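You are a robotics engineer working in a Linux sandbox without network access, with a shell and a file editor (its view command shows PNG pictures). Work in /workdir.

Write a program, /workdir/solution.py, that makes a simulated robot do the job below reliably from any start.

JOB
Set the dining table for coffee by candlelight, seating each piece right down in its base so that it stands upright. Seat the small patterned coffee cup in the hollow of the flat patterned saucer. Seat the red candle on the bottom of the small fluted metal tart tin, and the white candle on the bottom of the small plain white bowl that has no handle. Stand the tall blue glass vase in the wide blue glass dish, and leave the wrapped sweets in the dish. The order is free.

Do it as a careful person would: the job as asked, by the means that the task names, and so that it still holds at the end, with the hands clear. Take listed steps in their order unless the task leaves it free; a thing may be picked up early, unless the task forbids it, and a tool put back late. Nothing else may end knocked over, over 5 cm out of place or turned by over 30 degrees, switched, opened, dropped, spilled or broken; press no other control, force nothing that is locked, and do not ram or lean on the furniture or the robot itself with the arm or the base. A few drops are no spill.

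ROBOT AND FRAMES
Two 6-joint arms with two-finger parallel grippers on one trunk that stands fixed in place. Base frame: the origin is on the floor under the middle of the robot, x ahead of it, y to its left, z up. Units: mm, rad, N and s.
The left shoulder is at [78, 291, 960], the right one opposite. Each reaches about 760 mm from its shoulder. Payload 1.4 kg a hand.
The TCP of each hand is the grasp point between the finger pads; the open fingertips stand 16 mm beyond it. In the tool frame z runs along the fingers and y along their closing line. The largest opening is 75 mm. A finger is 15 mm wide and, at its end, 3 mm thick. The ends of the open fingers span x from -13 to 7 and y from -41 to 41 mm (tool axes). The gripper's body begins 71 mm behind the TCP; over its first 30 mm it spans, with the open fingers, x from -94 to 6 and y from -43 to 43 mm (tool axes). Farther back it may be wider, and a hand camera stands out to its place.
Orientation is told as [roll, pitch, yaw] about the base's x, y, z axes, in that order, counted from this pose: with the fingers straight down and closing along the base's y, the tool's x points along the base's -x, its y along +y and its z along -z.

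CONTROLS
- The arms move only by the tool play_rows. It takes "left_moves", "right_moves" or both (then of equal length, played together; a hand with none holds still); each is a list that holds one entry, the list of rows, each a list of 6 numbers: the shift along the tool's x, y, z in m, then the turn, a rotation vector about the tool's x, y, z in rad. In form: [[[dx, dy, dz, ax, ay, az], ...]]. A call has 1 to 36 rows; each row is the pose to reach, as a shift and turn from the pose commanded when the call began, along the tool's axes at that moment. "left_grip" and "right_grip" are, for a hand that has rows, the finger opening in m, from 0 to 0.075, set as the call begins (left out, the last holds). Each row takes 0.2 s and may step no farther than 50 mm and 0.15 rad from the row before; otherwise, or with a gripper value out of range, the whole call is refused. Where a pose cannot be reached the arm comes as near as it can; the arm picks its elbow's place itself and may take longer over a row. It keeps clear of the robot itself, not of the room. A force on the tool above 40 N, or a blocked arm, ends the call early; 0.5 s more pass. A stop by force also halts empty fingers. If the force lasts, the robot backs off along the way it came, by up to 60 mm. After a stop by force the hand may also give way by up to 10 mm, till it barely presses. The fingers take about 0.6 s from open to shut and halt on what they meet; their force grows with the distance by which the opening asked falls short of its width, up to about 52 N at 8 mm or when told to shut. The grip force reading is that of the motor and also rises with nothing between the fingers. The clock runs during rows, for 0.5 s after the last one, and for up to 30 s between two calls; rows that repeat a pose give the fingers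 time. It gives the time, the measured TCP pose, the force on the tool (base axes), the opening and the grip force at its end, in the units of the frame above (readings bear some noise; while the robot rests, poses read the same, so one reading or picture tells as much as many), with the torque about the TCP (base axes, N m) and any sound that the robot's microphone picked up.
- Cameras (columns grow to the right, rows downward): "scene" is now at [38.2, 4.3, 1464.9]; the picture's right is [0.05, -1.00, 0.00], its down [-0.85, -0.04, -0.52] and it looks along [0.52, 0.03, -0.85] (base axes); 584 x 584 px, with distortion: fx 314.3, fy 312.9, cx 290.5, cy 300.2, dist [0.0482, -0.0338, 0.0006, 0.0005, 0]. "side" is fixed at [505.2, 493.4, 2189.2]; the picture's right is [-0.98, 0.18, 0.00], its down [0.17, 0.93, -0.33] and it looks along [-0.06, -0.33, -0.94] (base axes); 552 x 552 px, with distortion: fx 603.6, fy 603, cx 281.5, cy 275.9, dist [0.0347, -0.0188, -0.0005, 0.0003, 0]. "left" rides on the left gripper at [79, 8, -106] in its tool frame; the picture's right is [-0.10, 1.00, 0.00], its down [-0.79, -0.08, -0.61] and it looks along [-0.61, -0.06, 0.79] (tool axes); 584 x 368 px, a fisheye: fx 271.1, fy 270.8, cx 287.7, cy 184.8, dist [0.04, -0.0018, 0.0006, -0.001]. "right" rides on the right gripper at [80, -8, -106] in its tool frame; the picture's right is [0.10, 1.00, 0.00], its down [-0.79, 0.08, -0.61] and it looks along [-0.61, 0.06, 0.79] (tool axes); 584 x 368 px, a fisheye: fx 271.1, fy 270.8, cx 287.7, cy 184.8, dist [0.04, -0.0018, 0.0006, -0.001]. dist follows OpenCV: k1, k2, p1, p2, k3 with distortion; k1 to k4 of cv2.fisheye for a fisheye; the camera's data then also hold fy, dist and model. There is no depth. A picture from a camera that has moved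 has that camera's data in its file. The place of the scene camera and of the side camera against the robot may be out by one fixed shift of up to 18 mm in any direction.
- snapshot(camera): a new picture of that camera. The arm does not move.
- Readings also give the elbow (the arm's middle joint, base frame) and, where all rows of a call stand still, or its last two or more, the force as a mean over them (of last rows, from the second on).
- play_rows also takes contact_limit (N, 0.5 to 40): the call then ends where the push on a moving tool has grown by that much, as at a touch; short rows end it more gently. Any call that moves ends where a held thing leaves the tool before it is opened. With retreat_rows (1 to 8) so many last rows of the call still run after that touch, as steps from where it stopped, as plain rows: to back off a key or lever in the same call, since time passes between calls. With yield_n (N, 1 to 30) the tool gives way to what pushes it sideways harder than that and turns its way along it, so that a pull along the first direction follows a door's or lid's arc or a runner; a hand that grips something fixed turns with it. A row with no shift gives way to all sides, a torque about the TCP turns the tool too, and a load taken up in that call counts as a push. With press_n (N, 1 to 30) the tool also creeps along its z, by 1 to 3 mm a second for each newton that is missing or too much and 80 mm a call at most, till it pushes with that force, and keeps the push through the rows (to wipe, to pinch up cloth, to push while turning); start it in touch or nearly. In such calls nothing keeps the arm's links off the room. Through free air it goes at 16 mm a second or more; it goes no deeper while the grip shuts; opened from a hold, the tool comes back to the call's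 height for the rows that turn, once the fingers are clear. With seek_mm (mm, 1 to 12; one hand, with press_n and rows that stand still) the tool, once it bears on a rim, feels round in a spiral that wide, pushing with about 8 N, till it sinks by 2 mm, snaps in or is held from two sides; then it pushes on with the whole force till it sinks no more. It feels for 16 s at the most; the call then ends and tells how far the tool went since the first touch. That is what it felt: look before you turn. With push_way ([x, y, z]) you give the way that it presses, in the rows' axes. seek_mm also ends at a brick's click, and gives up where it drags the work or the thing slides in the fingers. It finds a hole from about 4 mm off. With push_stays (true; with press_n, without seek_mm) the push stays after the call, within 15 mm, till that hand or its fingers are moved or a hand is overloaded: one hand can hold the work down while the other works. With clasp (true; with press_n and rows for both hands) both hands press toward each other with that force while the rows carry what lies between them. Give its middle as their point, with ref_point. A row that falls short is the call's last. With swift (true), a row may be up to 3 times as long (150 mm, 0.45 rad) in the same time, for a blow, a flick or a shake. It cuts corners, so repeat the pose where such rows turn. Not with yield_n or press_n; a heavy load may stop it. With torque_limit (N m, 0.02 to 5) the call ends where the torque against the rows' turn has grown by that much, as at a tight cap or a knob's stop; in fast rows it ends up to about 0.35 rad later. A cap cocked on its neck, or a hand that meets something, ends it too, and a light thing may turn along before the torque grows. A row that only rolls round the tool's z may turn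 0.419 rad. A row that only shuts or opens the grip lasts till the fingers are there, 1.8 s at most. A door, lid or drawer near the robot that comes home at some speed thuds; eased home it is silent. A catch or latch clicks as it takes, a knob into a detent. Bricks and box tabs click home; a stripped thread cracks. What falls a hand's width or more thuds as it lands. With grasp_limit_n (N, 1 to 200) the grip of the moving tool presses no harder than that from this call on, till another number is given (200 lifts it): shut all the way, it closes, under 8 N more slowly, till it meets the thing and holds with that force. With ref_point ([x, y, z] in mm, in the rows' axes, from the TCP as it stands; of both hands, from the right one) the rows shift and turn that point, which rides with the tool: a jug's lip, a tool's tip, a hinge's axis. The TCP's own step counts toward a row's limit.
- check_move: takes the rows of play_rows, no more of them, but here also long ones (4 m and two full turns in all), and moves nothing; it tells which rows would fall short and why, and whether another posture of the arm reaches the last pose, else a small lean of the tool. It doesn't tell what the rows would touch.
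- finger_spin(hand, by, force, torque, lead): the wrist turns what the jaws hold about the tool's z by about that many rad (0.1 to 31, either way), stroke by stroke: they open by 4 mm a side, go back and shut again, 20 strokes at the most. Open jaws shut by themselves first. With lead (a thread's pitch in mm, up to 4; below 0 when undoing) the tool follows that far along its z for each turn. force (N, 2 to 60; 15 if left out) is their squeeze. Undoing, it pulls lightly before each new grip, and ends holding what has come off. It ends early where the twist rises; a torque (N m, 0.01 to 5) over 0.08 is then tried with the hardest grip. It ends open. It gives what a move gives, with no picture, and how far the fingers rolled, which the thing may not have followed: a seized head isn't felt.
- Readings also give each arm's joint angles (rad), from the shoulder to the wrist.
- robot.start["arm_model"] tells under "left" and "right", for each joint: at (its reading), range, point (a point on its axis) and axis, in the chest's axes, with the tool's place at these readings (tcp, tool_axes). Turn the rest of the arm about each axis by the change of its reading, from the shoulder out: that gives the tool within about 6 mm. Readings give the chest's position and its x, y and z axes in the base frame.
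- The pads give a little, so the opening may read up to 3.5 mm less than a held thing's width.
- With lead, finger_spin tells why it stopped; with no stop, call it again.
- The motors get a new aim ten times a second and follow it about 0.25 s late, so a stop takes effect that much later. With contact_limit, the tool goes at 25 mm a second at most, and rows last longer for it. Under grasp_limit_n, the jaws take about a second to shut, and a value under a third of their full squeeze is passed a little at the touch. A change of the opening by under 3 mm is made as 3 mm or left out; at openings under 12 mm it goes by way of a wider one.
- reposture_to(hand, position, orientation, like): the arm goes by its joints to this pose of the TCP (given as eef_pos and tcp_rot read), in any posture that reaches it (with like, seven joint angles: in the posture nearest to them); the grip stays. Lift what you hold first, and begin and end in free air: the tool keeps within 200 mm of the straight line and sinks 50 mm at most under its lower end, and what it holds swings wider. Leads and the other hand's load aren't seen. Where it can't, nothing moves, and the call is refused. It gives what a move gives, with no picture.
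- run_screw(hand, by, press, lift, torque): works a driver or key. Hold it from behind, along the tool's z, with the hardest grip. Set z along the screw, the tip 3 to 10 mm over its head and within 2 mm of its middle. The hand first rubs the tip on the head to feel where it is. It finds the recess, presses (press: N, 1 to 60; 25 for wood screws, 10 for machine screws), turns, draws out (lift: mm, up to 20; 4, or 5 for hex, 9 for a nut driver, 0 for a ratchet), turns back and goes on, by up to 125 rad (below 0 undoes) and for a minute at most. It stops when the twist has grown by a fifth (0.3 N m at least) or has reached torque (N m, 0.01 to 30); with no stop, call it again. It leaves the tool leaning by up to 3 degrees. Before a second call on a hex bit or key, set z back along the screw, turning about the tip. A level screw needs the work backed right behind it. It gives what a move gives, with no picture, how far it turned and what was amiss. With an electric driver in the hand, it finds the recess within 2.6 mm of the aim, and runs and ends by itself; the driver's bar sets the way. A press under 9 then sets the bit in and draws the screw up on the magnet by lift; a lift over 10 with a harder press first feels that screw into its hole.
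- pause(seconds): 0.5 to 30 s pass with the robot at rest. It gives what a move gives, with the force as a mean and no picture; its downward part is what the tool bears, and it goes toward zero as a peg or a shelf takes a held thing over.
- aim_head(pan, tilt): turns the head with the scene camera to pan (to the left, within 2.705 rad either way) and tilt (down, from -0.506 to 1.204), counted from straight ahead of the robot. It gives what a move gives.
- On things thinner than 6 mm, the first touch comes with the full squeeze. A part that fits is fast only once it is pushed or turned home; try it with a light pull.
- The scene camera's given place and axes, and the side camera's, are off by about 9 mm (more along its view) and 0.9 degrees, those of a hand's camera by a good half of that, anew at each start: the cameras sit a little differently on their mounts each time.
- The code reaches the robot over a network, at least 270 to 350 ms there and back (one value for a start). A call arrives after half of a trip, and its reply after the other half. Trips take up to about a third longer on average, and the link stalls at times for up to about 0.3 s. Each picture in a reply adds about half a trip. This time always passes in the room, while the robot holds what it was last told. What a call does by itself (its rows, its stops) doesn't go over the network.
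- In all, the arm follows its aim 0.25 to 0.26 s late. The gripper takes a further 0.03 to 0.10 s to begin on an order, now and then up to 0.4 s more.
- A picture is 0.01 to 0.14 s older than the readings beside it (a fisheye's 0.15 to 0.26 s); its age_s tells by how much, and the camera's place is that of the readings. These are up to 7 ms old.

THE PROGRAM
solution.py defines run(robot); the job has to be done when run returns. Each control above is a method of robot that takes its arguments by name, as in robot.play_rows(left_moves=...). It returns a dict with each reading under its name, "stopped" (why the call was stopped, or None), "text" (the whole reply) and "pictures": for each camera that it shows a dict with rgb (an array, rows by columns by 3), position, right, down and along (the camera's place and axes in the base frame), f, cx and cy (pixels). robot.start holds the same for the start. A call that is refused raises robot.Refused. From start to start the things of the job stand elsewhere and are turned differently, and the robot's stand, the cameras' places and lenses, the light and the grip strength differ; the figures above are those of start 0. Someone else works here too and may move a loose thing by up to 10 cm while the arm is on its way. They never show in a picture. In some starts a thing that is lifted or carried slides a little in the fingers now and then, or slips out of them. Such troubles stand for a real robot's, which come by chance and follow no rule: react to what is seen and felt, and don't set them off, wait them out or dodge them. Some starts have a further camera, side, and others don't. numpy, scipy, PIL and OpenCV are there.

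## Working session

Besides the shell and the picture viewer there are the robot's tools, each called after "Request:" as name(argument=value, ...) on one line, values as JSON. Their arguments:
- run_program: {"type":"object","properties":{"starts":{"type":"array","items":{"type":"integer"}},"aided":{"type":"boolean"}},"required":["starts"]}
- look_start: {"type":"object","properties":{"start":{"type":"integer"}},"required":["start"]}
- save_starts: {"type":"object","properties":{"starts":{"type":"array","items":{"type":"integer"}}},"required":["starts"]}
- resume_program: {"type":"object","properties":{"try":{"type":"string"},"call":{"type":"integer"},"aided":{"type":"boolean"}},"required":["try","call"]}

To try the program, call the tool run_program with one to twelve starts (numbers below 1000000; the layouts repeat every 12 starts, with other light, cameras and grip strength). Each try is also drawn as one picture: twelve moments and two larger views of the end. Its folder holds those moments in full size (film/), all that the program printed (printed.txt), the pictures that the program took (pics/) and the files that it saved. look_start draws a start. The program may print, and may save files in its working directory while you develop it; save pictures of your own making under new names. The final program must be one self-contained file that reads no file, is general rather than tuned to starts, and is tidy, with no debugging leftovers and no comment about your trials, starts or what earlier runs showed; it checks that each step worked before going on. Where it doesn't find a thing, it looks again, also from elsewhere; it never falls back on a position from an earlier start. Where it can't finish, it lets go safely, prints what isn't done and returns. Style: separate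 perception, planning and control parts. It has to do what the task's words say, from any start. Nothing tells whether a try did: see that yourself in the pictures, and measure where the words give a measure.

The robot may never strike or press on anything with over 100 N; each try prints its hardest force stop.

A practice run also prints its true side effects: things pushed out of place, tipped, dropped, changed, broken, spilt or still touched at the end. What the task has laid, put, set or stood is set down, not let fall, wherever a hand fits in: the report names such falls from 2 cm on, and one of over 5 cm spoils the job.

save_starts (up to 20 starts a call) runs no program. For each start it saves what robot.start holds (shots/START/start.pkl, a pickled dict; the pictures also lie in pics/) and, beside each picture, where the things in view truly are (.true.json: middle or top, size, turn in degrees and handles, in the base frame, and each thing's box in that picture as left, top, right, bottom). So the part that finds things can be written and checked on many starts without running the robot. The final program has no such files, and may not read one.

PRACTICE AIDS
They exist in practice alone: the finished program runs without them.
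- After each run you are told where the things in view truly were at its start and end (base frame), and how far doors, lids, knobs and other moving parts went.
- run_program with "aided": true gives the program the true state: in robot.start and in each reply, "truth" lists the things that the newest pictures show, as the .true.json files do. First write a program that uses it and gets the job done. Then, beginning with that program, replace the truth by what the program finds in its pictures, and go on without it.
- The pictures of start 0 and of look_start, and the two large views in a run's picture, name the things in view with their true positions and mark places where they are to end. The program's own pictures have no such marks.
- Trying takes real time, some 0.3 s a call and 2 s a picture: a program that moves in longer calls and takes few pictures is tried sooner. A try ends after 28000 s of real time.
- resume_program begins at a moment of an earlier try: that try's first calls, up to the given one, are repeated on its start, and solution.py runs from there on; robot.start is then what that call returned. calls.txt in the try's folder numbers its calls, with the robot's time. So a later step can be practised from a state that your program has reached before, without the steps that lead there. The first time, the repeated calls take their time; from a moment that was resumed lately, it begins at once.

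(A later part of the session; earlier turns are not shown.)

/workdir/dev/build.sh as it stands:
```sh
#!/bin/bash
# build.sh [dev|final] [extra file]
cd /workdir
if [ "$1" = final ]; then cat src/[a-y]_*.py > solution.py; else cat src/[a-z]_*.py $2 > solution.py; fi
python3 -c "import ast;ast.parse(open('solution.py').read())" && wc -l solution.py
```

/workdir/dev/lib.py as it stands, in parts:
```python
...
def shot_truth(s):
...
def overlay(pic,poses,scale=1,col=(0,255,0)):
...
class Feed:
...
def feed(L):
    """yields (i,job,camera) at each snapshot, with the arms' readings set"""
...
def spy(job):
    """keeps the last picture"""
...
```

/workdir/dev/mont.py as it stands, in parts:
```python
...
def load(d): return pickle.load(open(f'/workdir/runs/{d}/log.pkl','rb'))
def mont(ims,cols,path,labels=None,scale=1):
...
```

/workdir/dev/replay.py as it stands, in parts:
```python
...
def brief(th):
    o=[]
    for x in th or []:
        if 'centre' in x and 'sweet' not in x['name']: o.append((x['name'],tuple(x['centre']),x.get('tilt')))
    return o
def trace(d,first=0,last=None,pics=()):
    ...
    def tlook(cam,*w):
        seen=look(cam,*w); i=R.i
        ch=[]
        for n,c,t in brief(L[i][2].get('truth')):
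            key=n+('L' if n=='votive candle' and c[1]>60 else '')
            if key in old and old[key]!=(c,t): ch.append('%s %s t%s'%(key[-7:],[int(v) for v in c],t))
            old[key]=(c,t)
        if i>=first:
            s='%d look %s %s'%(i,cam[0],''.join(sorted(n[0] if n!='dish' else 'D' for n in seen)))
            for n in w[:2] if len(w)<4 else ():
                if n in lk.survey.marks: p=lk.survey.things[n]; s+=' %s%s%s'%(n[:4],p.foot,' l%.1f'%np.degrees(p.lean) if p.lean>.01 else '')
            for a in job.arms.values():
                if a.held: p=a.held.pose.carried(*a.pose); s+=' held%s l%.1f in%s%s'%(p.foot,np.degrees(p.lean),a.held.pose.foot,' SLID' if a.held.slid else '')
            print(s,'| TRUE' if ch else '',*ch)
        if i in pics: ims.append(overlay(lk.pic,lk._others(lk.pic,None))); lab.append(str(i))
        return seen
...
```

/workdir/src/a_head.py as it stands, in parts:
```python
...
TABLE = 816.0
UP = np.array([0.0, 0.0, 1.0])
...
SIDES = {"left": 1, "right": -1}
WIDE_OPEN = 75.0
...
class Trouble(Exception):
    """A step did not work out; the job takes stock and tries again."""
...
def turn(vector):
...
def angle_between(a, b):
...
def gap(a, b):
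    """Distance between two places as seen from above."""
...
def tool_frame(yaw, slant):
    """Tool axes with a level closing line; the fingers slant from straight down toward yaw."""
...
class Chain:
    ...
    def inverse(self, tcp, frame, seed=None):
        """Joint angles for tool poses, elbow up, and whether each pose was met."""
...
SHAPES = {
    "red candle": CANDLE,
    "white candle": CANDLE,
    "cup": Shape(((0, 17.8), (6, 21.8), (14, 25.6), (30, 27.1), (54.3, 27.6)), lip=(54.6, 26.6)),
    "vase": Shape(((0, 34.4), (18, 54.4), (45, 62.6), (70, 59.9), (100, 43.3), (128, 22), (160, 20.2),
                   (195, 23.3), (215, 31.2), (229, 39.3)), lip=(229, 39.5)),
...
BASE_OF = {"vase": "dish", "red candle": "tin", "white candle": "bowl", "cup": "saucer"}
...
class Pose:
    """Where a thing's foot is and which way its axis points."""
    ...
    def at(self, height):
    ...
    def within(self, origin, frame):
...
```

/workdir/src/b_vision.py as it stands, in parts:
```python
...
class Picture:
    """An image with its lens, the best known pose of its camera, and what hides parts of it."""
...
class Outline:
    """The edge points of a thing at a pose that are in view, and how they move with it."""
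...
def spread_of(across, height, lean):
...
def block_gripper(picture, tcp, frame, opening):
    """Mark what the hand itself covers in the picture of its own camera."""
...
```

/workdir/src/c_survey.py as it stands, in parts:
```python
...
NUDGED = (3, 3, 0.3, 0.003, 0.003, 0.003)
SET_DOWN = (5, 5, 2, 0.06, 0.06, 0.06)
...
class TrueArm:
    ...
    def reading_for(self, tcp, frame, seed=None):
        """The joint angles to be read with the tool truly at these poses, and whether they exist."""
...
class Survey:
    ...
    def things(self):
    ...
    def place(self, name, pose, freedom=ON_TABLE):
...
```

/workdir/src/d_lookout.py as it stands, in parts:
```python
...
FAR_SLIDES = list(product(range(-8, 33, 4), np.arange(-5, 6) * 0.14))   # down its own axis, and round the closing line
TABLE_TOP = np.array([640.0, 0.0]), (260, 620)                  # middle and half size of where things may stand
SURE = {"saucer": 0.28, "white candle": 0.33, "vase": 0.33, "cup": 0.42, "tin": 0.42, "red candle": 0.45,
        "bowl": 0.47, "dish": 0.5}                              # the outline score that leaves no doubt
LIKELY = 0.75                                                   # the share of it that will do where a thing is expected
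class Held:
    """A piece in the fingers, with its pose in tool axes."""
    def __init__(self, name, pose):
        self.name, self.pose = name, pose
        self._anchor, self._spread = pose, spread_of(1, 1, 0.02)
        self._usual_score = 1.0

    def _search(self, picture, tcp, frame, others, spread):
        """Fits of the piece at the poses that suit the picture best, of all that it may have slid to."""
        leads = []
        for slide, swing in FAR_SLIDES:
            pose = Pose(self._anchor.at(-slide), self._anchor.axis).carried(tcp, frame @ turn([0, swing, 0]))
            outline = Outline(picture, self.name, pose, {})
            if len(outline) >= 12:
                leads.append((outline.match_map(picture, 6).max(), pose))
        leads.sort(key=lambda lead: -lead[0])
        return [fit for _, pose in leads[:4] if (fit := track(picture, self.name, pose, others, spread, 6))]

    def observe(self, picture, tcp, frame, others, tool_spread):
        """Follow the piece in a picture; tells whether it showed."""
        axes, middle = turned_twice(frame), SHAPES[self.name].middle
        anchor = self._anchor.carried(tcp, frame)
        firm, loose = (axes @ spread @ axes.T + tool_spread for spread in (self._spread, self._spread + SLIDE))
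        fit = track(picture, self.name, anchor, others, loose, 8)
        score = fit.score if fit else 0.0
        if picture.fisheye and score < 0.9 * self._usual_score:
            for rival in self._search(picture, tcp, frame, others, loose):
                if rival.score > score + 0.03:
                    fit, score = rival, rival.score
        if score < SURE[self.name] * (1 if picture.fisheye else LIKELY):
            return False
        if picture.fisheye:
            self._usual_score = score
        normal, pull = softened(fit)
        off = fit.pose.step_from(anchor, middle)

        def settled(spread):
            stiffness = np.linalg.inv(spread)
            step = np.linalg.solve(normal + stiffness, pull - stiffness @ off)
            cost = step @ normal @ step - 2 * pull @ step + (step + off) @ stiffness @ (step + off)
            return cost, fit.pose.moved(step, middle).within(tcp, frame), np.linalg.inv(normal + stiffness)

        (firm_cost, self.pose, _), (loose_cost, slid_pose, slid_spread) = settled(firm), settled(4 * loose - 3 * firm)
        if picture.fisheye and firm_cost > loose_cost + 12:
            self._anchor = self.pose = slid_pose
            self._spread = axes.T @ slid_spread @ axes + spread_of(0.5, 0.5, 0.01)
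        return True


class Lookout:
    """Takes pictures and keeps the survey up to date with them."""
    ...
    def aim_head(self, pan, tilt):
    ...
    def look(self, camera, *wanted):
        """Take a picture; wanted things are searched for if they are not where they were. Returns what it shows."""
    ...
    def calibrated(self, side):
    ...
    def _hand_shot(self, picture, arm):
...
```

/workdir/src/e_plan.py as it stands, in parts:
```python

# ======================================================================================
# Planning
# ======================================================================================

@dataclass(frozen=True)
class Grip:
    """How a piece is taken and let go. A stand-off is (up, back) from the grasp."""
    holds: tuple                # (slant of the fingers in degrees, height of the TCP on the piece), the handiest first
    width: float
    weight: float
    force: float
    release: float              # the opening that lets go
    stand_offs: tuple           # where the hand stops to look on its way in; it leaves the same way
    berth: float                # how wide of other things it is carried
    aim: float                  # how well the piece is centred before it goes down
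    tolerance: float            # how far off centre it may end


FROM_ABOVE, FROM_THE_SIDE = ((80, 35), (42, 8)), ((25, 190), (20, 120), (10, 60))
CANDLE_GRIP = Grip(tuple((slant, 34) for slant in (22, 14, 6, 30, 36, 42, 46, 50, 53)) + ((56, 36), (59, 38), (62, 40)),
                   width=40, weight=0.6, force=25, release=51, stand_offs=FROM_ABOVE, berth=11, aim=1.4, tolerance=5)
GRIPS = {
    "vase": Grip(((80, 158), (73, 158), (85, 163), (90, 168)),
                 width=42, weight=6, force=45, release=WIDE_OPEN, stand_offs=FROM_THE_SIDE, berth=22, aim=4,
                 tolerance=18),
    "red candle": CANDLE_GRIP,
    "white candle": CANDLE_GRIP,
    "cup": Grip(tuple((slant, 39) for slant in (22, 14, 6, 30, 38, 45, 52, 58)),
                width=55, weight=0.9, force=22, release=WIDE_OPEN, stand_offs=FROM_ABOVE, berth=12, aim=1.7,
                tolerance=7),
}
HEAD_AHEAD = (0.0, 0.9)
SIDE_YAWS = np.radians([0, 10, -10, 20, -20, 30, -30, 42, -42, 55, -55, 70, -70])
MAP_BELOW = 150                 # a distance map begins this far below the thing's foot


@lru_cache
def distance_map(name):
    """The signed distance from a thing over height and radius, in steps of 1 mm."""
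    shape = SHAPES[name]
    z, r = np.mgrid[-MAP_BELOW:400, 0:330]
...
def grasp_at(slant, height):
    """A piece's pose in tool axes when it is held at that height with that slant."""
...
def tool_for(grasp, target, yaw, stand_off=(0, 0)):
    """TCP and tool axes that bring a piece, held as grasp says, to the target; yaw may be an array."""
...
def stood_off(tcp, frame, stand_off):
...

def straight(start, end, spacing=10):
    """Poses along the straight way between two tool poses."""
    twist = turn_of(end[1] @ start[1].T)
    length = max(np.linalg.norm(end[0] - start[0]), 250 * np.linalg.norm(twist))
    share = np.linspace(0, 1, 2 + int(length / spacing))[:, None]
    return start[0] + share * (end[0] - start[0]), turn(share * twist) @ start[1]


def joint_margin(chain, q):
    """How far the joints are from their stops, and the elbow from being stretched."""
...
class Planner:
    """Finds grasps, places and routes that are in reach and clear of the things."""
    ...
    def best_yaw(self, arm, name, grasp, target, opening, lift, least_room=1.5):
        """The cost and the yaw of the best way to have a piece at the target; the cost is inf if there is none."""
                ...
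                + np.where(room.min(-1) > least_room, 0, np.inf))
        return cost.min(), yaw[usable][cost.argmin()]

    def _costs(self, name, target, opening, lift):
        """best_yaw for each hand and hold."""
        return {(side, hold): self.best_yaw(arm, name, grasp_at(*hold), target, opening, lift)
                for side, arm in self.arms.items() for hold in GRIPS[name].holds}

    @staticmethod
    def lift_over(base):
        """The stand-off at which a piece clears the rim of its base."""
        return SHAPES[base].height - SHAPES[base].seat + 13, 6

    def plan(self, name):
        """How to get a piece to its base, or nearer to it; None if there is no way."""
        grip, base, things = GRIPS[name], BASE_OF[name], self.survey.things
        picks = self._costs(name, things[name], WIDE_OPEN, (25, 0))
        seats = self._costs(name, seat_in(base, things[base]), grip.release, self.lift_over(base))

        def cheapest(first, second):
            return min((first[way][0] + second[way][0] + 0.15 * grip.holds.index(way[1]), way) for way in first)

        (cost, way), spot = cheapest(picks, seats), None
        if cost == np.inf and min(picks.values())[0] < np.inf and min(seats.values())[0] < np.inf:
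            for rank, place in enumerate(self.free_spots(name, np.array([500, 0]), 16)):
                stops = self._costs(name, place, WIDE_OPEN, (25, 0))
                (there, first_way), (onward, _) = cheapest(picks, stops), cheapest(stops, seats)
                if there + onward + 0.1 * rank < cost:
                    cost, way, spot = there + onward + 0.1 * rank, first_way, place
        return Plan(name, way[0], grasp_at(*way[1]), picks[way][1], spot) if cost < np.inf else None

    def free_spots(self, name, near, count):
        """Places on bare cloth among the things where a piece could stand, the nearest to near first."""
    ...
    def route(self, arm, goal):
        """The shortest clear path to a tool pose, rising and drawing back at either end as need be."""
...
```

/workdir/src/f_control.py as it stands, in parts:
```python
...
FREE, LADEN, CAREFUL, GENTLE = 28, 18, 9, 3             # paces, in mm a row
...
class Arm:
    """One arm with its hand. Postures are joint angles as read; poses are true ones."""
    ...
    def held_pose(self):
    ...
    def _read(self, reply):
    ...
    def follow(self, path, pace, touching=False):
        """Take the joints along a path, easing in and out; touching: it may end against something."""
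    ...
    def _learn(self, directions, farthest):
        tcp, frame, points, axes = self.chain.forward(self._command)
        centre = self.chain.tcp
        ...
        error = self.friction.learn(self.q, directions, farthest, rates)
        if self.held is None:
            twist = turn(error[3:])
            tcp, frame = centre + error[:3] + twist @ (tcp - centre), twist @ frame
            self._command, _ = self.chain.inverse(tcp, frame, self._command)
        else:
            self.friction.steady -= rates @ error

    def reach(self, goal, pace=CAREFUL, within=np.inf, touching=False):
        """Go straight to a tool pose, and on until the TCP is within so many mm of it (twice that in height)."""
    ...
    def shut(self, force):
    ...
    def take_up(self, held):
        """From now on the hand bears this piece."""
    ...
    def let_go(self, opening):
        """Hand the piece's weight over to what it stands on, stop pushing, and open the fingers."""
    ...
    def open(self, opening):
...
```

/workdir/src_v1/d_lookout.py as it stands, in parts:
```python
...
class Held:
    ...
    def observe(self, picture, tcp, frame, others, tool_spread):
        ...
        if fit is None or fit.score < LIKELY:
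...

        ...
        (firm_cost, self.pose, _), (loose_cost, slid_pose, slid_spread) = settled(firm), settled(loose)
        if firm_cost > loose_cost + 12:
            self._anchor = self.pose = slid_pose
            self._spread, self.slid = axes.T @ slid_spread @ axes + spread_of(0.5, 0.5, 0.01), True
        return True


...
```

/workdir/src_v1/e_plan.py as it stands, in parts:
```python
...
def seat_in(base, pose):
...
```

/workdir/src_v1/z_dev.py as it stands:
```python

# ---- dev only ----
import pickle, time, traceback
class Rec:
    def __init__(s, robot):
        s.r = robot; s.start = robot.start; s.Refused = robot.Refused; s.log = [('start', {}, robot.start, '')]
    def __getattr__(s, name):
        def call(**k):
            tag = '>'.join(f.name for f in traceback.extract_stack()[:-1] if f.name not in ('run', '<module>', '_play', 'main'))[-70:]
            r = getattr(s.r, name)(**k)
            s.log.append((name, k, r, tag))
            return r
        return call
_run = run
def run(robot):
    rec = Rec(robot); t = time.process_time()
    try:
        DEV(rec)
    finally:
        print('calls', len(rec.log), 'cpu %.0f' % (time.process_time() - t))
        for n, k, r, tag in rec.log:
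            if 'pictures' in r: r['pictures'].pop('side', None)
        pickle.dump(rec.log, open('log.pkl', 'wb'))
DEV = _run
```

```bash
cd /workdir && python3 - <<'E'
def sub(path, old, new, count=1):
    s=open(path).read(); assert old in s, (path, old[:60]); open(path,'w').write(s.replace(old,new,count))
sub('src/f_control.py','''        if self.held is None:
            twist = turn(error[3:])
            tcp, frame = centre + error[:3] + twist @ (tcp - centre), twist @ frame
            self._command, _ = self.chain.inverse(tcp, frame, self._command)
        else:
            self.friction.steady -= rates @ error
''','''        twist = turn(error[3:])
        self._command, _ = self.chain.inverse(centre + error[:3] + twist @ (tcp - centre), twist @ frame, self._command)
''')
sub('src/e_plan.py','HEAD_AHEAD = (0.0, 0.9)\n','')
sub('src/d_lookout.py','TABLE_TOP =','HEAD_AHEAD = (0.0, 0.9)                                         # pan and tilt\nTABLE_TOP =')
open('src/g_job.py','w').write('''

# ======================================================================================
# The job
# ======================================================================================

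MOST_ATTEMPTS = 5               # for each piece
SETBACKS = (Trouble, ValueError, cv2.error)
HOVER = 10                      # how high above its place a piece is centred


def park_pose(side):
    return np.array([240.0, 480 * SIDES[side], 1030]), tool_frame(0.7 * SIDES[side], 0.2)


def viewpoints(side):
    """Poses from which a hand's camera overlooks its half of the table."""
    sign = SIDES[side]
    return [(np.array([x, y * sign, z], float), tool_frame(yaw * sign, slant))
            for x, y, z, yaw, slant in ((390, 300, 1000, 0, 0.3), (420, 160, 1030, -0.3, 0.45),
                                        (400, 460, 1020, 0.1, 0.4))]


class Job:
    def __init__(self, robot):
        self.arms = {side: Arm(robot, side) for side in SIDES}
        self.lookout = Lookout(robot, self.arms)
        self.survey = self.lookout.survey
        self.planner = Planner(self.lookout, self.arms)
        self.ways_out = {}          # for a hand that is at a piece, the stand-offs by which it leaves

    def run(self):
        self.lookout.aim_head(*HEAD_AHEAD)
        attempts = dict.fromkeys(BASE_OF, 0)
        self.attempt("survey", self.take_stock)
        while todo := [name for name in BASE_OF if not self.is_seated(name) and attempts[name] < MOST_ATTEMPTS]:
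            name = min(todo, key=lambda piece: attempts[piece] // 2)
            attempts[name] += 1
            self.attempt(name, self.carry, name)
            for arm in self.arms.values():
                self.attempt(f"{arm.side} hand", self.come_free, arm)
            self.attempt("survey", self.take_stock)
        for name, base in BASE_OF.items():
            print(f"The {name} is {'' if self.is_seated(name) else 'NOT '}seated in the {base}.")

    @staticmethod
    def attempt(subject, step, *arguments):
        """Take a step and tell whether it worked."""
        try:
            step(*arguments)
        except SETBACKS as setback:
            print(f"{subject}: {setback}")
            return False
        return True

    def is_seated(self, name):
        marks, base = self.survey.marks, BASE_OF[name]
        if name not in marks or base not in marks or not marks[name].confirmed or marks[name].misses:
            return False
        piece, seat = marks[name].pose, seat_in(base, marks[base].pose)
        return (gap(piece.foot, seat.foot) < GRIPS[name].tolerance and piece.lean < 0.09
                and piece.foot[2] - seat.foot[2] < GRIPS[name].tolerance * 0.7)

    # ---- looking around ----

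    def take_stock(self):
        """Draw both hands back and look over the table."""
        for arm in self.arms.values():
            self.park(arm)
        covered = {base for name, base in BASE_OF.items() if self.is_seated(name)}
        self.lookout.look("scene", *(name for name in SHAPES if name not in covered))

    def calibrate(self, arm):
        for viewpoint in viewpoints(arm.side):
            if not self.lookout.calibrated(arm.side):
                self.travel(arm, viewpoint)
                self.lookout.look(arm.side)

    def look_for(self, names):
        """Look from more and more places until all these things are found."""
        def missing():
            return [name for name in names if name not in self.survey.marks]

        for pan in (0.35, -0.35):
            if missing():
                self.lookout.aim_head(pan, HEAD_AHEAD[1])
                self.lookout.look("scene", *missing())
                self.lookout.aim_head(*HEAD_AHEAD)
        for arm in self.arms.values():
            for viewpoint in viewpoints(arm.side):
                if missing():
                    self.travel(arm, viewpoint)
                    self.lookout.look(arm.side, *missing())
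                    self.park(arm)
        if missing():
            raise Trouble(f"not to be seen: {', '.join(missing())}")

    # ---- moving about ----

    def travel(self, arm, goal):
        arm.follow(self.planner.route(arm, goal), LADEN if arm.held else FREE)

    def park(self, arm):
        goal = park_pose(arm.side)
        if np.linalg.norm(arm.pose[0] - goal[0]) > 40:
            self.travel(arm, goal)

    def back_off(self, arm, *wanted):
        """Draw an open hand away from the piece that it is at, looking at it on the way."""
        tcp, frame = arm.pose
        for stand_off in self.ways_out.pop(arm.side, ()):
            arm.reach((stood_off(tcp, frame, stand_off), frame))
            if wanted:
                self.lookout.look(arm.side, *wanted)

    def come_free(self, arm):
        """Whatever has happened, set down what the hand still holds and get it clear."""
        if arm.held:
            for spot in self.planner.free_spots(arm.held.name, arm.held_pose.foot, 6):
                if arm.held and self.planner.yaw_to_put(arm, spot, None) is not None:
                    self.attempt(arm.held.name, self.put, arm, spot)
        if arm.held:
            tcp, frame = arm.pose
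            self.touch_down(arm, (tcp + (TABLE - arm.held_pose.foot[2]) * UP, frame))
            arm.let_go(WIDE_OPEN)
        if arm.side in self.ways_out:
            arm.open(WIDE_OPEN)
            self.back_off(arm)
        if arm.width < WIDE_OPEN - 3:
            arm.open(WIDE_OPEN)

    # ---- carrying a piece ----

    def plan(self, name):
        self.look_for([name, BASE_OF[name]])
        plan = self.planner.plan(name)
        if plan is None:
            raise Trouble("no hand can take it to its base")
        return plan

    def carry(self, name):
        plan = self.plan(name)
        while not self.lookout.calibrated(plan.side):
            arm = self.arms[plan.side]
            self.calibrate(arm)
            if not self.lookout.calibrated(arm.side):
                raise Trouble(f"the {arm.side} hand's camera makes out too little")
            plan = self.plan(name)
            if plan.side != arm.side:
                self.park(arm)
        arm = self.arms[plan.side]
        if self.pick(arm, plan):
            self.put(arm, plan.spot)

    def pick(self, arm, plan):
        """Take a piece and lift it, unless a closer look shows it to be seated already."""
        name, grip = plan.name, GRIPS[plan.name]
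        planned = self.survey.things[name]

        def goal(stand_off):
            return tool_for(plan.grasp, Pose(self.survey.things[name].foot), plan.yaw, stand_off)

        def check():
            if name not in self.lookout.look(arm.side, name):
                raise Trouble("it is no longer where it was")
            if gap(self.survey.things[name].foot, planned.foot) > 20:
                raise Trouble("it has been moved")

        self.travel(arm, goal(grip.stand_offs[0]))
        check()
        if self.is_seated(name):
            return False
        for stand_off in grip.stand_offs[1:]:
            arm.reach(goal(stand_off), LADEN, within=5)
            check()
        self.ways_out[arm.side] = grip.stand_offs[::-1][:2]
        for _ in range(3):
            arm.reach(goal((0, 0)), within=2.5)
            check()
            if np.linalg.norm(arm.pose[0] - goal((0, 0))[0]) < 5:
                break
        else:
            raise Trouble("the hand does not get round it")
        arm.shut(grip.force)
        if not -5 < arm.width - grip.width < 5:
            raise Trouble(f"the fingers shut to {arm.width:.0f} mm")
        pose = self.survey.marks.pop(name).pose.within(*arm.pose)
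        off_centre = pose.at(-plan.grasp.foot @ plan.grasp.axis)[1]
        arm.take_up(Held(name, Pose(pose.foot - [0, off_centre, 0], pose.axis)))
        self.look_at_held(arm)
        tcp, frame = arm.pose
        arm.reach((tcp + (grip.berth + 10) * UP, frame), within=5)
        self.look_at_held(arm)
        return True

    def look_at_held(self, arm, *wanted):
        """Look at the piece in the hand; the scene camera helps where the hand's own shows too little."""
        name = arm.held.name
        seen = self.lookout.look(arm.side, *wanted)
        if not seen >= {name, *wanted}:
            seen |= self.lookout.look("scene", *wanted)
        if not seen >= {name, *wanted}:
            seen |= self.lookout.look(arm.side, *wanted)
        for thing in (name, *wanted):
            if thing not in seen:
                raise Trouble(f"the {thing} is not to be seen")

    @staticmethod
    def touch_down(arm, pose):
        """Lower the hand to a pose and beyond, until what it holds comes to rest."""
        tcp, frame = pose
        for depth in (6, 12, 20):
            arm.reach((tcp - depth * UP, frame), GENTLE, touching=True)
            if arm.pose[0][2] > tcp[2] - depth + 2.5:
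                return

    def put(self, arm, spot):
        """Set the held piece down in its base, or else at the spot, and draw back."""
        held, grip = arm.held, GRIPS[arm.held.name]
        base = None if spot else BASE_OF[held.name]
        wanted = [base] if base else []

        def target():
            if base and base not in self.survey.marks:
                raise Trouble(f"the {base} is not to be seen")
            return spot or seat_in(base, self.survey.things[base])

        yaw, resting = None, False
        for step in range(12):
            pose, leeway = arm.held_pose, 1 + step / 6
            off, above = gap(pose.foot, target().foot), pose.foot[2] - target().foot[2]
            if resting and off < 0.5 * grip.tolerance * leeway and above < 0.5 * grip.tolerance * leeway:
                break
            resting = False
            if yaw is None or off > 10 + 2 * grip.aim or pose.lean > 0.15:
                yaw = self.planner.yaw_to_put(arm, target(), base)
                if yaw is None:
                    raise Trouble("its place is out of reach")
                self.travel(arm, tool_for(held.pose, target(), yaw, lift_over(held.name, base)))
            elif off > grip.aim * leeway or above > 1.8 * HOVER or pose.lean > 0.06 * leeway:
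                arm.reach(tool_for(held.pose, target(), yaw, (HOVER, 0)), within=grip.aim)
            else:
                self.touch_down(arm, tool_for(held.pose, target(), yaw))
                resting = True
            self.look_at_held(arm, *wanted)
        else:
            raise Trouble("it does not settle in its place")
        arm.let_go(grip.release)
        if base:
            self.survey.place(base, self.survey.things[base], NUDGED)
        self.survey.place(held.name, Pose(np.r_[pose.foot[:2], target().foot[2]]), SET_DOWN if base else NUDGED)
        self.back_off(arm, held.name)


def run(robot):
    Job(robot).run()
''')
sub('src/e_plan.py','''    @staticmethod
    def lift_over(base):
        """The stand-off at which a piece clears the rim of its base."""
        return SHAPES[base].height - SHAPES[base].seat + 13, 6

''','''    def yaw_to_put(self, arm, target, base):
        """The yaw with which to set the held piece down, where the fingers may just graze its base; or None."""
        name = arm.held.name
        cost, yaw = self.best_yaw(arm, name, arm.held.pose, target, GRIPS[name].release, lift_over(name, base), -3)
        return yaw if cost < np.inf else None

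''')
sub('src/e_plan.py','''def straight(start''','''def lift_over(name, base=None):
    """The stand-off at which a piece clears the rim of its base, or else the table."""
    return GRIPS[name].berth + (SHAPES[base].height - SHAPES[base].seat + 2 if base else 10), 0


def straight(start''')
sub('src/e_plan.py','WIDE_OPEN, (25, 0))','WIDE_OPEN, lift_over(name))',2)
sub('src/e_plan.py','self.lift_over(base))','lift_over(name, base))')
open('src/z_dev.py','w').write('''

# ---- dev only ----
import pickle, time, traceback
class Rec:
    def __init__(s, robot):
        s.r = robot; s.start = robot.start; s.Refused = robot.Refused; s.log = [('start', {}, robot.start, '')]; s.t0 = time.time()
    def __getattr__(s, name):
        def call(**k):
            tag = '>'.join(f.name for f in traceback.extract_stack()[:-1] if f.name not in ('run', '<module>', '_play', 'main'))[-70:]
            if time.time() - s.t0 > REAL_LIMIT: raise SystemExit('dev time limit')
            r = getattr(s.r, name)(**k)
            r['_real'] = time.time() - s.t0
            if 'pictures' in r: r['pictures'].pop('side', None)
            s.log.append((name, k, r, tag))
            return r
        return call
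REAL_LIMIT = 3000
_attempt = Job.attempt
def _traced(subject, step, *a):
    def go():
        try: step(*a)
        except Trouble: print('[%d]' % len(REC.log), end=' '); raise
        except Exception: traceback.print_exc(); raise
    return _attempt(subject, go)
Job.attempt = staticmethod(_traced)
_run = run
def run(robot):
    global REC
    REC = rec = Rec(robot); t = time.process_time()
    try:
        DEV(rec)
    except SystemExit as e:
        print(e)
    finally:
        print('calls', len(rec.log), 'cpu %.0f real %.0f' % (time.process_time() - t, time.time() - rec.t0))
        pickle.dump(rec.log, open('log.pkl', 'wb'))
DEV = _run
''')
E
cat dev/fake.py dev/t10.py; cd dev; cat > t15.py <<'E'
# held tracker on recorded pictures
from lib import *
import time
def test(run,side,name,i0,idx):
    L=load(run); f=Feed(L); job=Job(f); lk=spy(job); a=job.arms[side]; ims=[];lab=[]
    for i,(n,k,r,t) in enumerate(L):
        if 'left_eef_pos' in r:
            for b in job.arms.values(): b._read(r)
        if n=='snapshot' and k['camera']==side and i<i0 and len(lk._finger_fits[side])<3 and a.width>70:
            lk._hand_shot(Picture(r['pictures'][side]),a)
        if i in idx:
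            p=Picture(r['pictures'][side]); p.eye,p.frame=a.true.mount; block_gripper(p,np.zeros(3),np.eye(3),a.width)
            if i==idx[0]: h=Held(name,POSE)
            t0=time.time(); ok=h.observe(p,np.zeros(3),np.eye(3),{},np.zeros((6,6)))
            print(i,ok,'score %.2f'%h._usual_score,'foot',h.pose.foot,'slant %.1f roll %.1f'%(np.degrees(np.arctan2(-h.pose.axis[0],-h.pose.axis[2])),np.degrees(h.pose.axis[1])),'%.2fs'%(time.time()-t0))
            ims.append(overlay(p,{name:h.pose})); lab.append(str(i))
    return ims,lab
POSE=grasp_at(22,39); A=test('005_start0','right','cup',140,[141,143,145,150,155,160,165,168])
POSE=grasp_at(85,163); B=test('005_start0','left','vase',16,[17,22,24,27,33,38,42])
POSE=grasp_at(30,34); C=test('005_start0','right','white candle',107,[108,110,112,117,120,123])
mont(A[0][1::2]+B[0][1:3],3,'../view/a.png',A[1][1::2]+B[1][1:3])
E
python3 t15.py
```

```text
from lib import *
class Fake:
    """kinematic stand-in: ideal arms, start pictures"""
    class Refused(Exception): pass
    def __init__(s,n):
        s.start=pickle.load(open(f'/workdir/shots/{n}/start.pkl','rb')); s.st=dict(s.start); s.n=0
        s.ch={h:Chain(s.start['arm_model'][h],s.start['chest position'],s.start['chest axes']) for h in SIDES}
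        s.p={h:(np.array(s.start[h+'_eef_pos']),Rotation.from_euler('xyz',s.start[h+'_tcp_rot']).as_matrix()@FINGERS_DOWN) for h in SIDES}
    def aim_head(s,**k): return s.st
    def snapshot(s,camera): return {'pictures':s.start['pictures']}
    def play_rows(s,**k):
        for h in SIDES:
            if h+'_moves' in k:
                rows=np.array(k[h+'_moves'][0]); assert len(rows)<=36
                d=np.diff(np.vstack([np.zeros(6),rows]),axis=0); print(h,len(rows),'rows max',np.linalg.norm(d[:,:3],axis=1).max().round(3),np.linalg.norm(d[:,3:],axis=1).max().round(3))
                p,R=s.p[h]; p=p+R@rows[-1,:3]*1000; R=R@turn(rows[-1,3:]); s.p[h]=p,R
                q,ok=s.ch[h].inverse(p,R); s.st[h+'_joint angles']=np.insert(q,2,0); s.st[h+'_eef_pos']=p; s.st[h+'_tcp_rot']=Rotation.from_matrix(R@FINGERS_DOWN).as_euler('xyz')
        return s.st
if __name__=='__main__':
    import time
    exec(open('x_survey.py').read()); t=time.time(); DEV(Fake(4)); print(time.time()-t)
from lib import *
import time
for s in range(12,24):
    L=load(f'004_start{s}')
    for i,job,cam in feed(L):
        job.lookout.look(cam,*(SHAPES if cam=='scene' else ()))
    t=time.time(); line=str(s)
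    for n,b in BASE_OF.items():
        for leg in range(2):
            p=job.planner.plan(n)
            if p is None: line+=f' | {n} NONE'; break
            a=job.arms[p.side]; th=job.survey.things; tgt=p.spot or seat_in(b,th[b]); lift=(25,0) if p.spot else job.planner.lift_over(b)
            c1,_=job.planner.best_yaw(a,n,p.grasp,th[n],75,(25,0)); c2,y2=job.planner.best_yaw(a,n,p.grasp,tgt,GRIPS[n].release,lift)
            line+=' | %s %s s%.0f y%.0f,%.0f c%.1f,%.1f'%(n[:4],p.side[0],np.degrees(np.arccos(-p.grasp.axis[2])),np.degrees(p.yaw-azimuth(th[n].foot-a.chain.pivot)),np.degrees(y2-azimuth(tgt.foot-a.chain.pivot)),c1,c2)+(' spot %s'%p.spot.foot[:2] if p.spot else '')
            job.survey.place(n,tgt)
            if not p.spot: break
    print(line,'%.0fs'%(time.time()-t))
141 True score 0.71 foot [13.3 -0.5 35.4] slant 21.5 roll 0.1 0.32s
143 True score 0.67 foot [18.6  0.9 51.8] slant 21.1 roll -1.1 0.31s
145 True score 0.68 foot [18.   2.1 50.7] slant 20.1 roll -1.8 0.07s
150 True score 0.68 foot [17.9  1.9 50.8] slant 20.3 roll -1.8 0.07s
155 True score 0.66 foot [19.3  1.9 50. ] slant 21.8 roll -1.8 0.07s
160 True score 0.68 foot [19.6  1.9 49.8] slant 22.1 roll -1.8 0.07s
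165 True score 0.67 foot [19.6  1.9 49.8] slant 22.2 roll -1.8 0.07s
168 True score 0.46 foot [39.1  1.  23.3] slant 67.7 roll -3.5 0.32s
17 True score 0.35 foot [162.4   0.3  13.6] slant 85.3 roll 0.1 0.34s
22 True score 0.33 foot [164.2   0.8  16.7] slant 84.3 roll -0.1 0.07s
24 False score 0.33 foot [164.2   0.8  16.7] slant 84.3 roll -0.1 0.07s
27 False score 0.33 foot [164.2   0.8  16.7] slant 84.3 roll -0.1 0.07s
33 False score 0.33 foot [164.2   0.8  16.7] slant 84.3 roll -0.1 0.07s
38 False score 0.33 foot [164.2   0.8  16.7] slant 84.3 roll -0.1 0.07s
42 False score 0.33 foot [164.2   0.8  16.7] slant 84.3 roll -0.1 0.07s
108 True score 0.79 foot [17.5  0.  29.3] slant 29.9 roll 0.0 0.25s
110 True score 0.71 foot [17.6  0.  29.1] slant 29.9 roll -0.0 0.25s
112 True score 0.78 foot [17.6  0.  29.2] slant 29.9 roll -0.0 0.07s
117 True score 0.69 foot [17.5  0.  29.2] slant 29.9 roll -0.0 0.24s
120 True score 0.69 foot [17.5  0.  29.2] slant 29.9 roll 0.0 0.07s
123 True score 0.60 foot [29.5  0.7 15.2] slant 61.3 roll 1.4 0.24s
```

View /workdir/view/a.png

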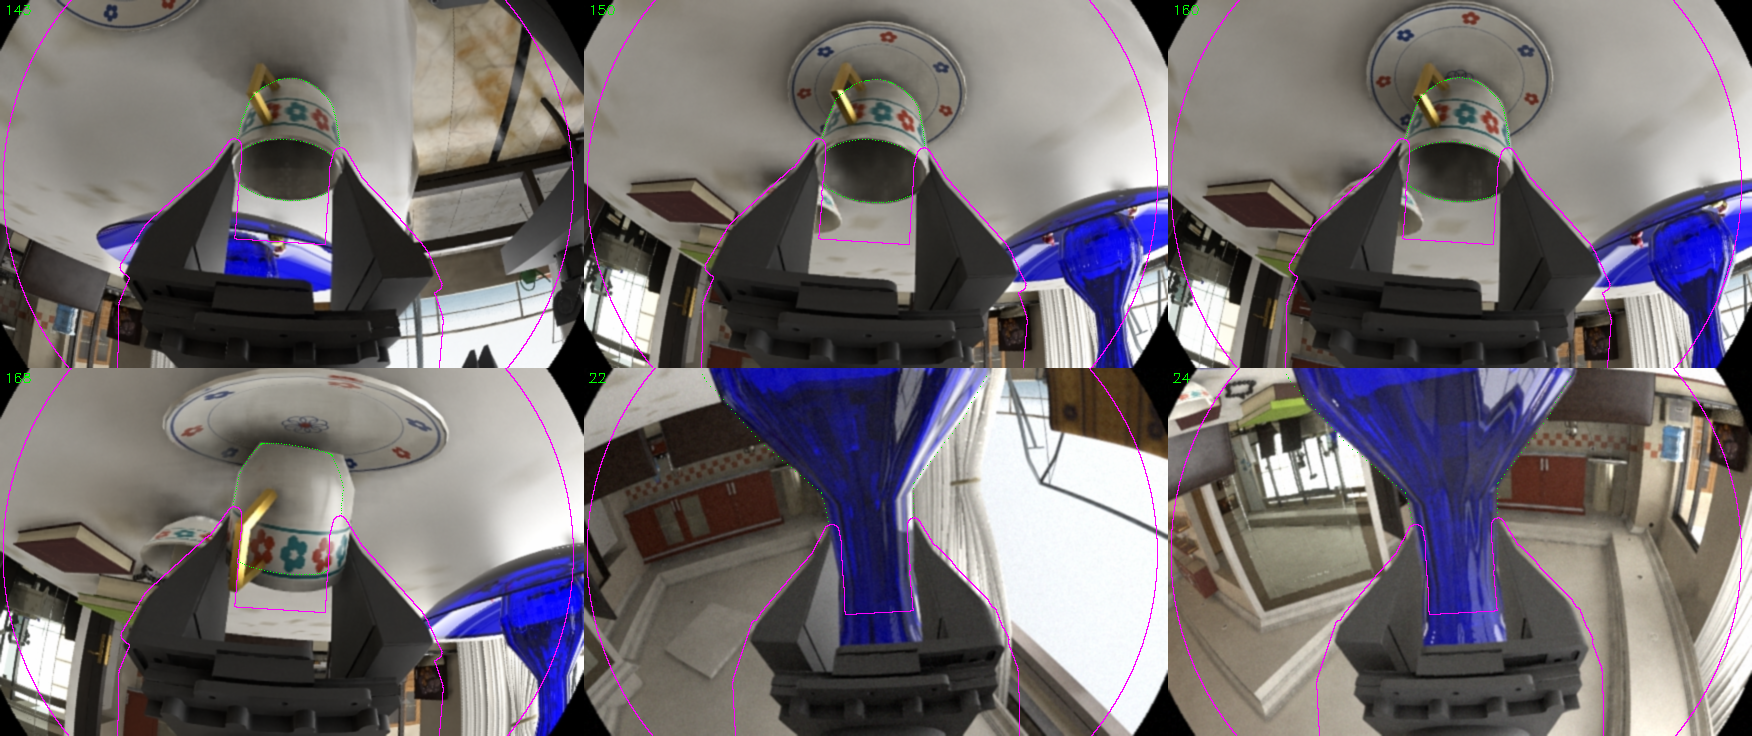

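```bash
cd /workdir && python3 - <<'E'
def sub(path, old, new, count=1):
    s=open(path).read(); assert old in s, (path, old[:60]); open(path,'w').write(s.replace(old,new,count))
sub('src/d_lookout.py','''        score = fit.score if fit else 0.0
        if picture.fisheye and score < 0.9 * self._usual_score:
            for rival in self._search(picture, tcp, frame, others, loose):
                if rival.score > score + 0.03:
                    fit, score = rival, rival.score
        if score < SURE[self.name] * (1 if picture.fisheye else LIKELY):
            return False
        if picture.fisheye:
            self._usual_score = score
''','''        merit = fit.score if fit else 0.0
        if picture.fisheye and merit < 0.85 * self._usual_score:
            for rival in self._search(picture, tcp, frame, others, loose):
                rival_merit = rival.score - 0.04 - 0.2 * angle_between(rival.pose.axis, anchor.axis)
                if rival_merit > merit:
                    fit, merit = rival, rival_merit
        if fit is None or fit.score < LIKELY * SURE[self.name]:
            return False
        if picture.fisheye:
            self._usual_score = fit.score
''')
sub('src/d_lookout.py','''        if picture.fisheye and firm_cost > loose_cost + 12:
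            self._anchor = self.pose = slid_pose
            self._spread = axes.T @ slid_spread @ axes + spread_of(0.5, 0.5, 0.01)
''','''        if firm_cost > loose_cost + 12:
            self.pose = slid_pose
            if picture.fisheye:
                self._anchor, self._spread = slid_pose, axes.T @ slid_spread @ axes + spread_of(0.5, 0.5, 0.01)
''')
sub('src/d_lookout.py','''        self._usual_score = 1.0
''','''        self._usual_score = SURE[name] * 1.5
''')
sub('src/d_lookout.py','''            outline = Outline(picture, self.name, pose, {})
            if len(outline) >= 12:
                leads''','''            outline = Outline(picture, self.name, pose, others)
            if len(outline) >= 12:
                leads''')
sub('src/g_job.py','''        name = arm.held.name
        seen = self.lookout.look(arm.side, *wanted)
        if not seen >= {name, *wanted}:
            seen |= self.lookout.look("scene", *wanted)
        if not seen >= {name, *wanted}:
            seen |= self.lookout.look(arm.side, *wanted)
        for thing in (name, *wanted):
            if thing not in seen:
                raise Trouble(f"the {thing} is not to be seen")
''','''        seen = self.lookout.look(arm.side, *wanted)
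        if not seen >= {arm.held.name, *wanted}:
            seen |= self.lookout.look("scene", *wanted)
        for base in set(wanted) - seen:
            raise Trouble(f"the {base} is not to be seen")
''')
sub('src/g_job.py','''            if base and base not in self.survey.marks:
                raise Trouble(f"the {base} is not to be seen")
            return spot''','''            return spot''')
sub('dev/t10.py',"lift=(25,0) if p.spot else job.planner.lift_over(b)","lift=lift_over(n,None if p.spot else b)")
sub('dev/replay.py',"' SLID' if a.held.slid else ''","' %.2f'%a.held._usual_score")
sub('dev/replay.py',"if 'centre' in x and 'sweet' not in x['name']","if 'centre' in x and 'sweet' not in x['name'] and 'book' not in x['name']")
E
cd dev; python3 t15.py | tail -14; python3 t10.py
```

```text
168 True score 0.46 foot [39.1  1.  23.3] slant 67.7 roll -3.5 0.32s
17 True score 0.35 foot [162.4   0.3  13.6] slant 85.3 roll 0.1 0.34s
22 True score 0.33 foot [164.2   0.8  16.7] slant 84.3 roll -0.1 0.07s
24 True score 0.31 foot [163.9   1.6  13.9] slant 85.7 roll -0.2 0.07s
27 True score 0.31 foot [163.6   1.7  14.3] slant 85.6 roll -0.2 0.07s
33 True score 0.32 foot [163.7   1.7  14.2] slant 85.6 roll -0.2 0.07s
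38 True score 0.31 foot [164.    1.7  13.9] slant 85.8 roll -0.2 0.07s
42 True score 0.30 foot [162.6   0.3  15.7] slant 84.4 roll -0.0 0.07s
108 True score 0.79 foot [17.5  0.  29.3] slant 29.9 roll 0.0 0.06s
110 True score 0.71 foot [17.6  0.  29.1] slant 29.9 roll -0.0 0.07s
112 True score 0.78 foot [17.6  0.  29.2] slant 29.9 roll -0.0 0.07s
117 True score 0.69 foot [17.5  0.  29.2] slant 29.9 roll -0.0 0.07s
120 True score 0.69 foot [17.5  0.  29.2] slant 29.9 roll 0.0 0.07s
123 True score 0.52 foot [17.   0.1 29.7] slant 29.9 roll -0.0 0.24s
12 | vase l s85 y-10,0 c1.5,1.4 | red  l s22 y0,0 c0.7,5.3 | whit r s30 y-10,0 c0.7,4.6 | cup r s22 y42,0 c2.9,2.3 2s
13 | vase l s85 y0,0 c1.4,1.4 | red  l s22 y0,0 c0.7,5.3 | whit r s36 y0,-10 c0.6,4.6 | cup r s22 y-30,0 c2.7,2.3 2s
14 | vase l s85 y10,0 c1.5,1.4 | red  l s22 y0,0 c0.7,5.3 | whit r s30 y0,0 c0.7,4.4 | cup r s22 y0,0 c2.3,2.3 2s
15 | vase NONE | red  l s22 y0,0 c0.7,5.3 | whit r s36 y0,10 c0.6,4.5 | cup r s22 y0,0 c2.3,2.3 2s
16 | vase l s85 y0,0 c1.4,1.4 | red  l s22 y0,0 c0.7,5.3 | whit r s59 y0,0 c1.5,5.2 | cup r s22 y-10,0 c2.4,2.3 2s
17 | vase l s85 y0,0 c1.4,1.4 | red  l s22 y0,0 c0.7,5.3 | whit r s56 y20,0 c1.1,4.6 | cup r s22 y0,0 c2.3,2.3 2s
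18 | vase l s85 y0,0 c1.4,1.4 | red  l s30 y0,0 c0.7,5.3 | whit r s46 y0,0 c0.6,4.6 | cup r s22 y42,0 c2.9,2.3 2s
19 | vase l s85 y10,0 c1.5,1.4 | red  l s22 y20,0 c0.9,5.3 | whit r s50 y0,0 c0.6,4.6 | cup r s22 y42,0 c2.9,2.3 2s
20 | vase l s85 y0,0 c1.4,1.4 | red  l s22 y0,0 c0.8,5.3 | whit r s36 y0,0 c0.6,4.5 | cup r s22 y0,0 c2.3,2.3 2s
21 | vase l s85 y10,0 c1.5,1.4 | red  l s22 y10,0 c0.8,5.3 | whit r s56 y0,0 c0.9,4.6 | cup r s22 y0,0 c2.3,2.4 2s
22 | vase l s85 y10,0 c1.5,1.4 | red  l s22 y10,0 c0.9,5.3 | whit r s42 y0,0 c0.6,4.5 | cup r s22 y42,0 c2.9,2.3 2s
23 | vase l s85 y0,0 c1.4,1.4 | red  l s22 y0,0 c0.7,5.3 | whit r s42 y0,0 c0.6,4.5 | cup r s22 y42,0 c2.9,2.3 2s
```

```bash
cd /workdir/dev; cat > t16.py <<'E'
from lib import *
for s in range(12):
    T=shot_truth(s); print(s,' '.join('%s(%d,%d)'%(n[:4],*T[n][:2]) for n in SHAPES if n in T))
L=load('004_start15')
for i,job,cam in feed(L): job.lookout.look(cam,*(SHAPES if cam=='scene' else ()))
th=job.survey.things; P=job.planner
print(th['vase'].foot,th['dish'].foot)
for tgt,lift in ((th['vase'],(32,0)),(th['vase'],(25,0)),(seat_in('dish',th['dish']),(75,0))):
    print({k:round(v[0],1) for k,v in P._costs('vase',tgt,75,lift).items()})
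sp=P.free_spots('vase',np.array([500,0]),16); print([s.foot[:2].tolist() for s in sp])
for side,a in job.arms.items():
  for hold in ((80,158),(85,163),(90,168),(95,172)):
    for up in (0,32,75):
        rs=np.arange(600,900,2.); tg=[tool_for(grasp_at(*hold),Pose(np.r_[a.chain.pivot[0]+r,a.chain.pivot[1],816]),np.array(0.),(up,0)) for r in rs]
        q,met=a.true.reading_for(np.array([t[0] for t in tg]),np.array([t[1] for t in tg])); ok=met&(joint_margin(a.chain,q)>.03)
        print(side[0],hold,up,rs[ok].max(),rs[met].max(),end=' | ')
    print()
E
python3 t16.py
```

```text
0 red (488,400) whit(518,-375) cup(470,-150) vase(636,422) tin(470,300) bowl(627,-339) sauc(490,-280) dish(640,50)
1 red (577,460) whit(420,-479) cup(488,-242) vase(681,333) tin(531,334) bowl(646,-195) sauc(522,-368) dish(640,50)
2 red (465,460) whit(543,-413) cup(449,-129) vase(612,498) tin(536,344) bowl(622,-275) sauc(456,-283) dish(723,39)
3 red (486,419) whit(501,-536) cup(475,-276) vase(691,270) tin(495,218) bowl(641,-306) sauc(423,-403) dish(772,-60)
4 red (505,509) whit(549,-409) cup(450,-12) vase(636,512) tin(463,326) bowl(737,-174) sauc(506,-237) dish(731,121)
5 red (482,389) whit(595,-465) cup(457,-278) vase(689,229) tin(491,208) bowl(737,-300) sauc(484,-395) dish(640,-50)
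6 red (583,487) whit(474,-526) cup(470,-150) vase(723,318) tin(506,361) bowl(701,-262) sauc(540,-331) dish(640,50)
7 red (488,385) whit(538,-423) cup(470,-150) vase(657,398) tin(470,300) bowl(721,-204) sauc(457,-304) dish(640,50)
8 red (590,445) whit(581,-442) cup(567,-229) vase(735,389) tin(509,283) bowl(656,-345) sauc(513,-339) dish(690,0)
9 red (492,391) whit(501,-493) cup(484,-178) vase(626,378) tin(459,314) bowl(742,-268) sauc(592,-304) dish(640,50)
10 red (477,386) whit(566,-474) cup(470,-150) vase(633,380) tin(480,293) bowl(657,-230) sauc(439,-285) dish(640,50)
11 red (502,423) whit(411,-499) cup(470,-150) vase(664,427) tin(473,325) bowl(653,-227) sauc(446,-285) dish(640,50)
[695.2 275.6 816.2] [778.6 -55.4 815.8]
{('left', (80, 158)): np.float64(1.8), ('left', (73, 158)): np.float64(inf), ('left', (85, 163)): np.float64(1.4), ('left', (90, 168)): np.float64(1.3), ('right', (80, 158)): inf, ('right', (73, 158)): inf, ('right', (85, 163)): inf, ('right', (90, 168)): inf}
{('left', (80, 158)): np.float64(1.8), ('left', (73, 158)): np.float64(inf), ('left', (85, 163)): np.float64(1.4), ('left', (90, 168)): np.float64(1.3), ('right', (80, 158)): inf, ('right', (73, 158)): inf, ('right', (85, 163)): inf, ('right', (90, 168)): inf}
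{('left', (80, 158)): inf, ('left', (73, 158)): inf, ('left', (85, 163)): inf, ('left', (90, 168)): inf, ('right', (80, 158)): inf, ('right', (73, 158)): inf, ('right', (85, 163)): inf, ('right', (90, 168)): inf}
[[500.0, 0.0], [500.0, -40.0], [500.0, 40.0], [460.0, -20.0], [540.0, 20.0], [460.0, -60.0], [540.0, 60.0], [500.0, -80.0], [500.0, 80.0], [460.0, -100.0], [540.0, 100.0], [500.0, -120.0], [540.0, -120.0], [580.0, 100.0], [460.0, -140.0], [500.0, -160.0]]
l (80, 158) 0 752.0 756.0 | l (80, 158) 32 746.0 748.0 | l (80, 158) 75 732.0 734.0 | 
l (85, 163) 0 762.0 764.0 | l (85, 163) 32 756.0 758.0 | l (85, 163) 75 744.0 746.0 | 
l (90, 168) 0 770.0 772.0 | l (90, 168) 32 764.0 766.0 | l (90, 168) 75 754.0 756.0 | 
l (95, 172) 0 774.0 776.0 | l (95, 172) 32 770.0 772.0 | l (95, 172) 75 760.0 764.0 | 
r (80, 158) 0 754.0 756.0 | r (80, 158) 32 746.0 748.0 | r (80, 158) 75 732.0 734.0 | 
r (85, 163) 0 762.0 764.0 | r (85, 163) 32 756.0 758.0 | r (85, 163) 75 744.0 746.0 | 
r (90, 168) 0 770.0 772.0 | r (90, 168) 32 764.0 766.0 | r (90, 168) 75 754.0 756.0 | 
r (95, 172) 0 774.0 776.0 | r (95, 172) 32 770.0 772.0 | r (95, 172) 75 762.0 764.0 | 
```

```bash
cd /workdir && python3 - <<'E'
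def sub(path, old, new, count=1):
    s=open(path).read(); assert old in s, (path, old[:60]); open(path,'w').write(s.replace(old,new,count))
sub('src/e_plan.py','''    """The stand-off at which a piece clears the rim of its base, or else the table."""
    return GRIPS[name].berth + (SHAPES[base].height - SHAPES[base].seat + 2 if base else 10), 0
''','''    """The stand-off at which a piece waits over its place: above the rim, if its base is a narrow one."""
    narrow = base and SHAPES[base].radius < SHAPES[name].radius + 50
    return GRIPS[name].berth + (SHAPES[base].height - SHAPES[base].seat + 2 if narrow else 6), 0
''')
sub('src/e_plan.py','(90, 168)),','(90, 168), (95, 172)),')
E
cd dev; python3 t10.py | sed -n 4p; cd ..; dev/build.sh dev
```

```text
15 | vase l s85 y0,20 c1.4,1.6 spot [500.   0.] | vase r s90 y-20,0 c1.6,1.7 | red  l s22 y0,0 c0.7,5.3 | whit r s36 y0,10 c0.6,4.5 | cup r s22 y0,0 c2.3,2.3 6s
1892 solution.py
```

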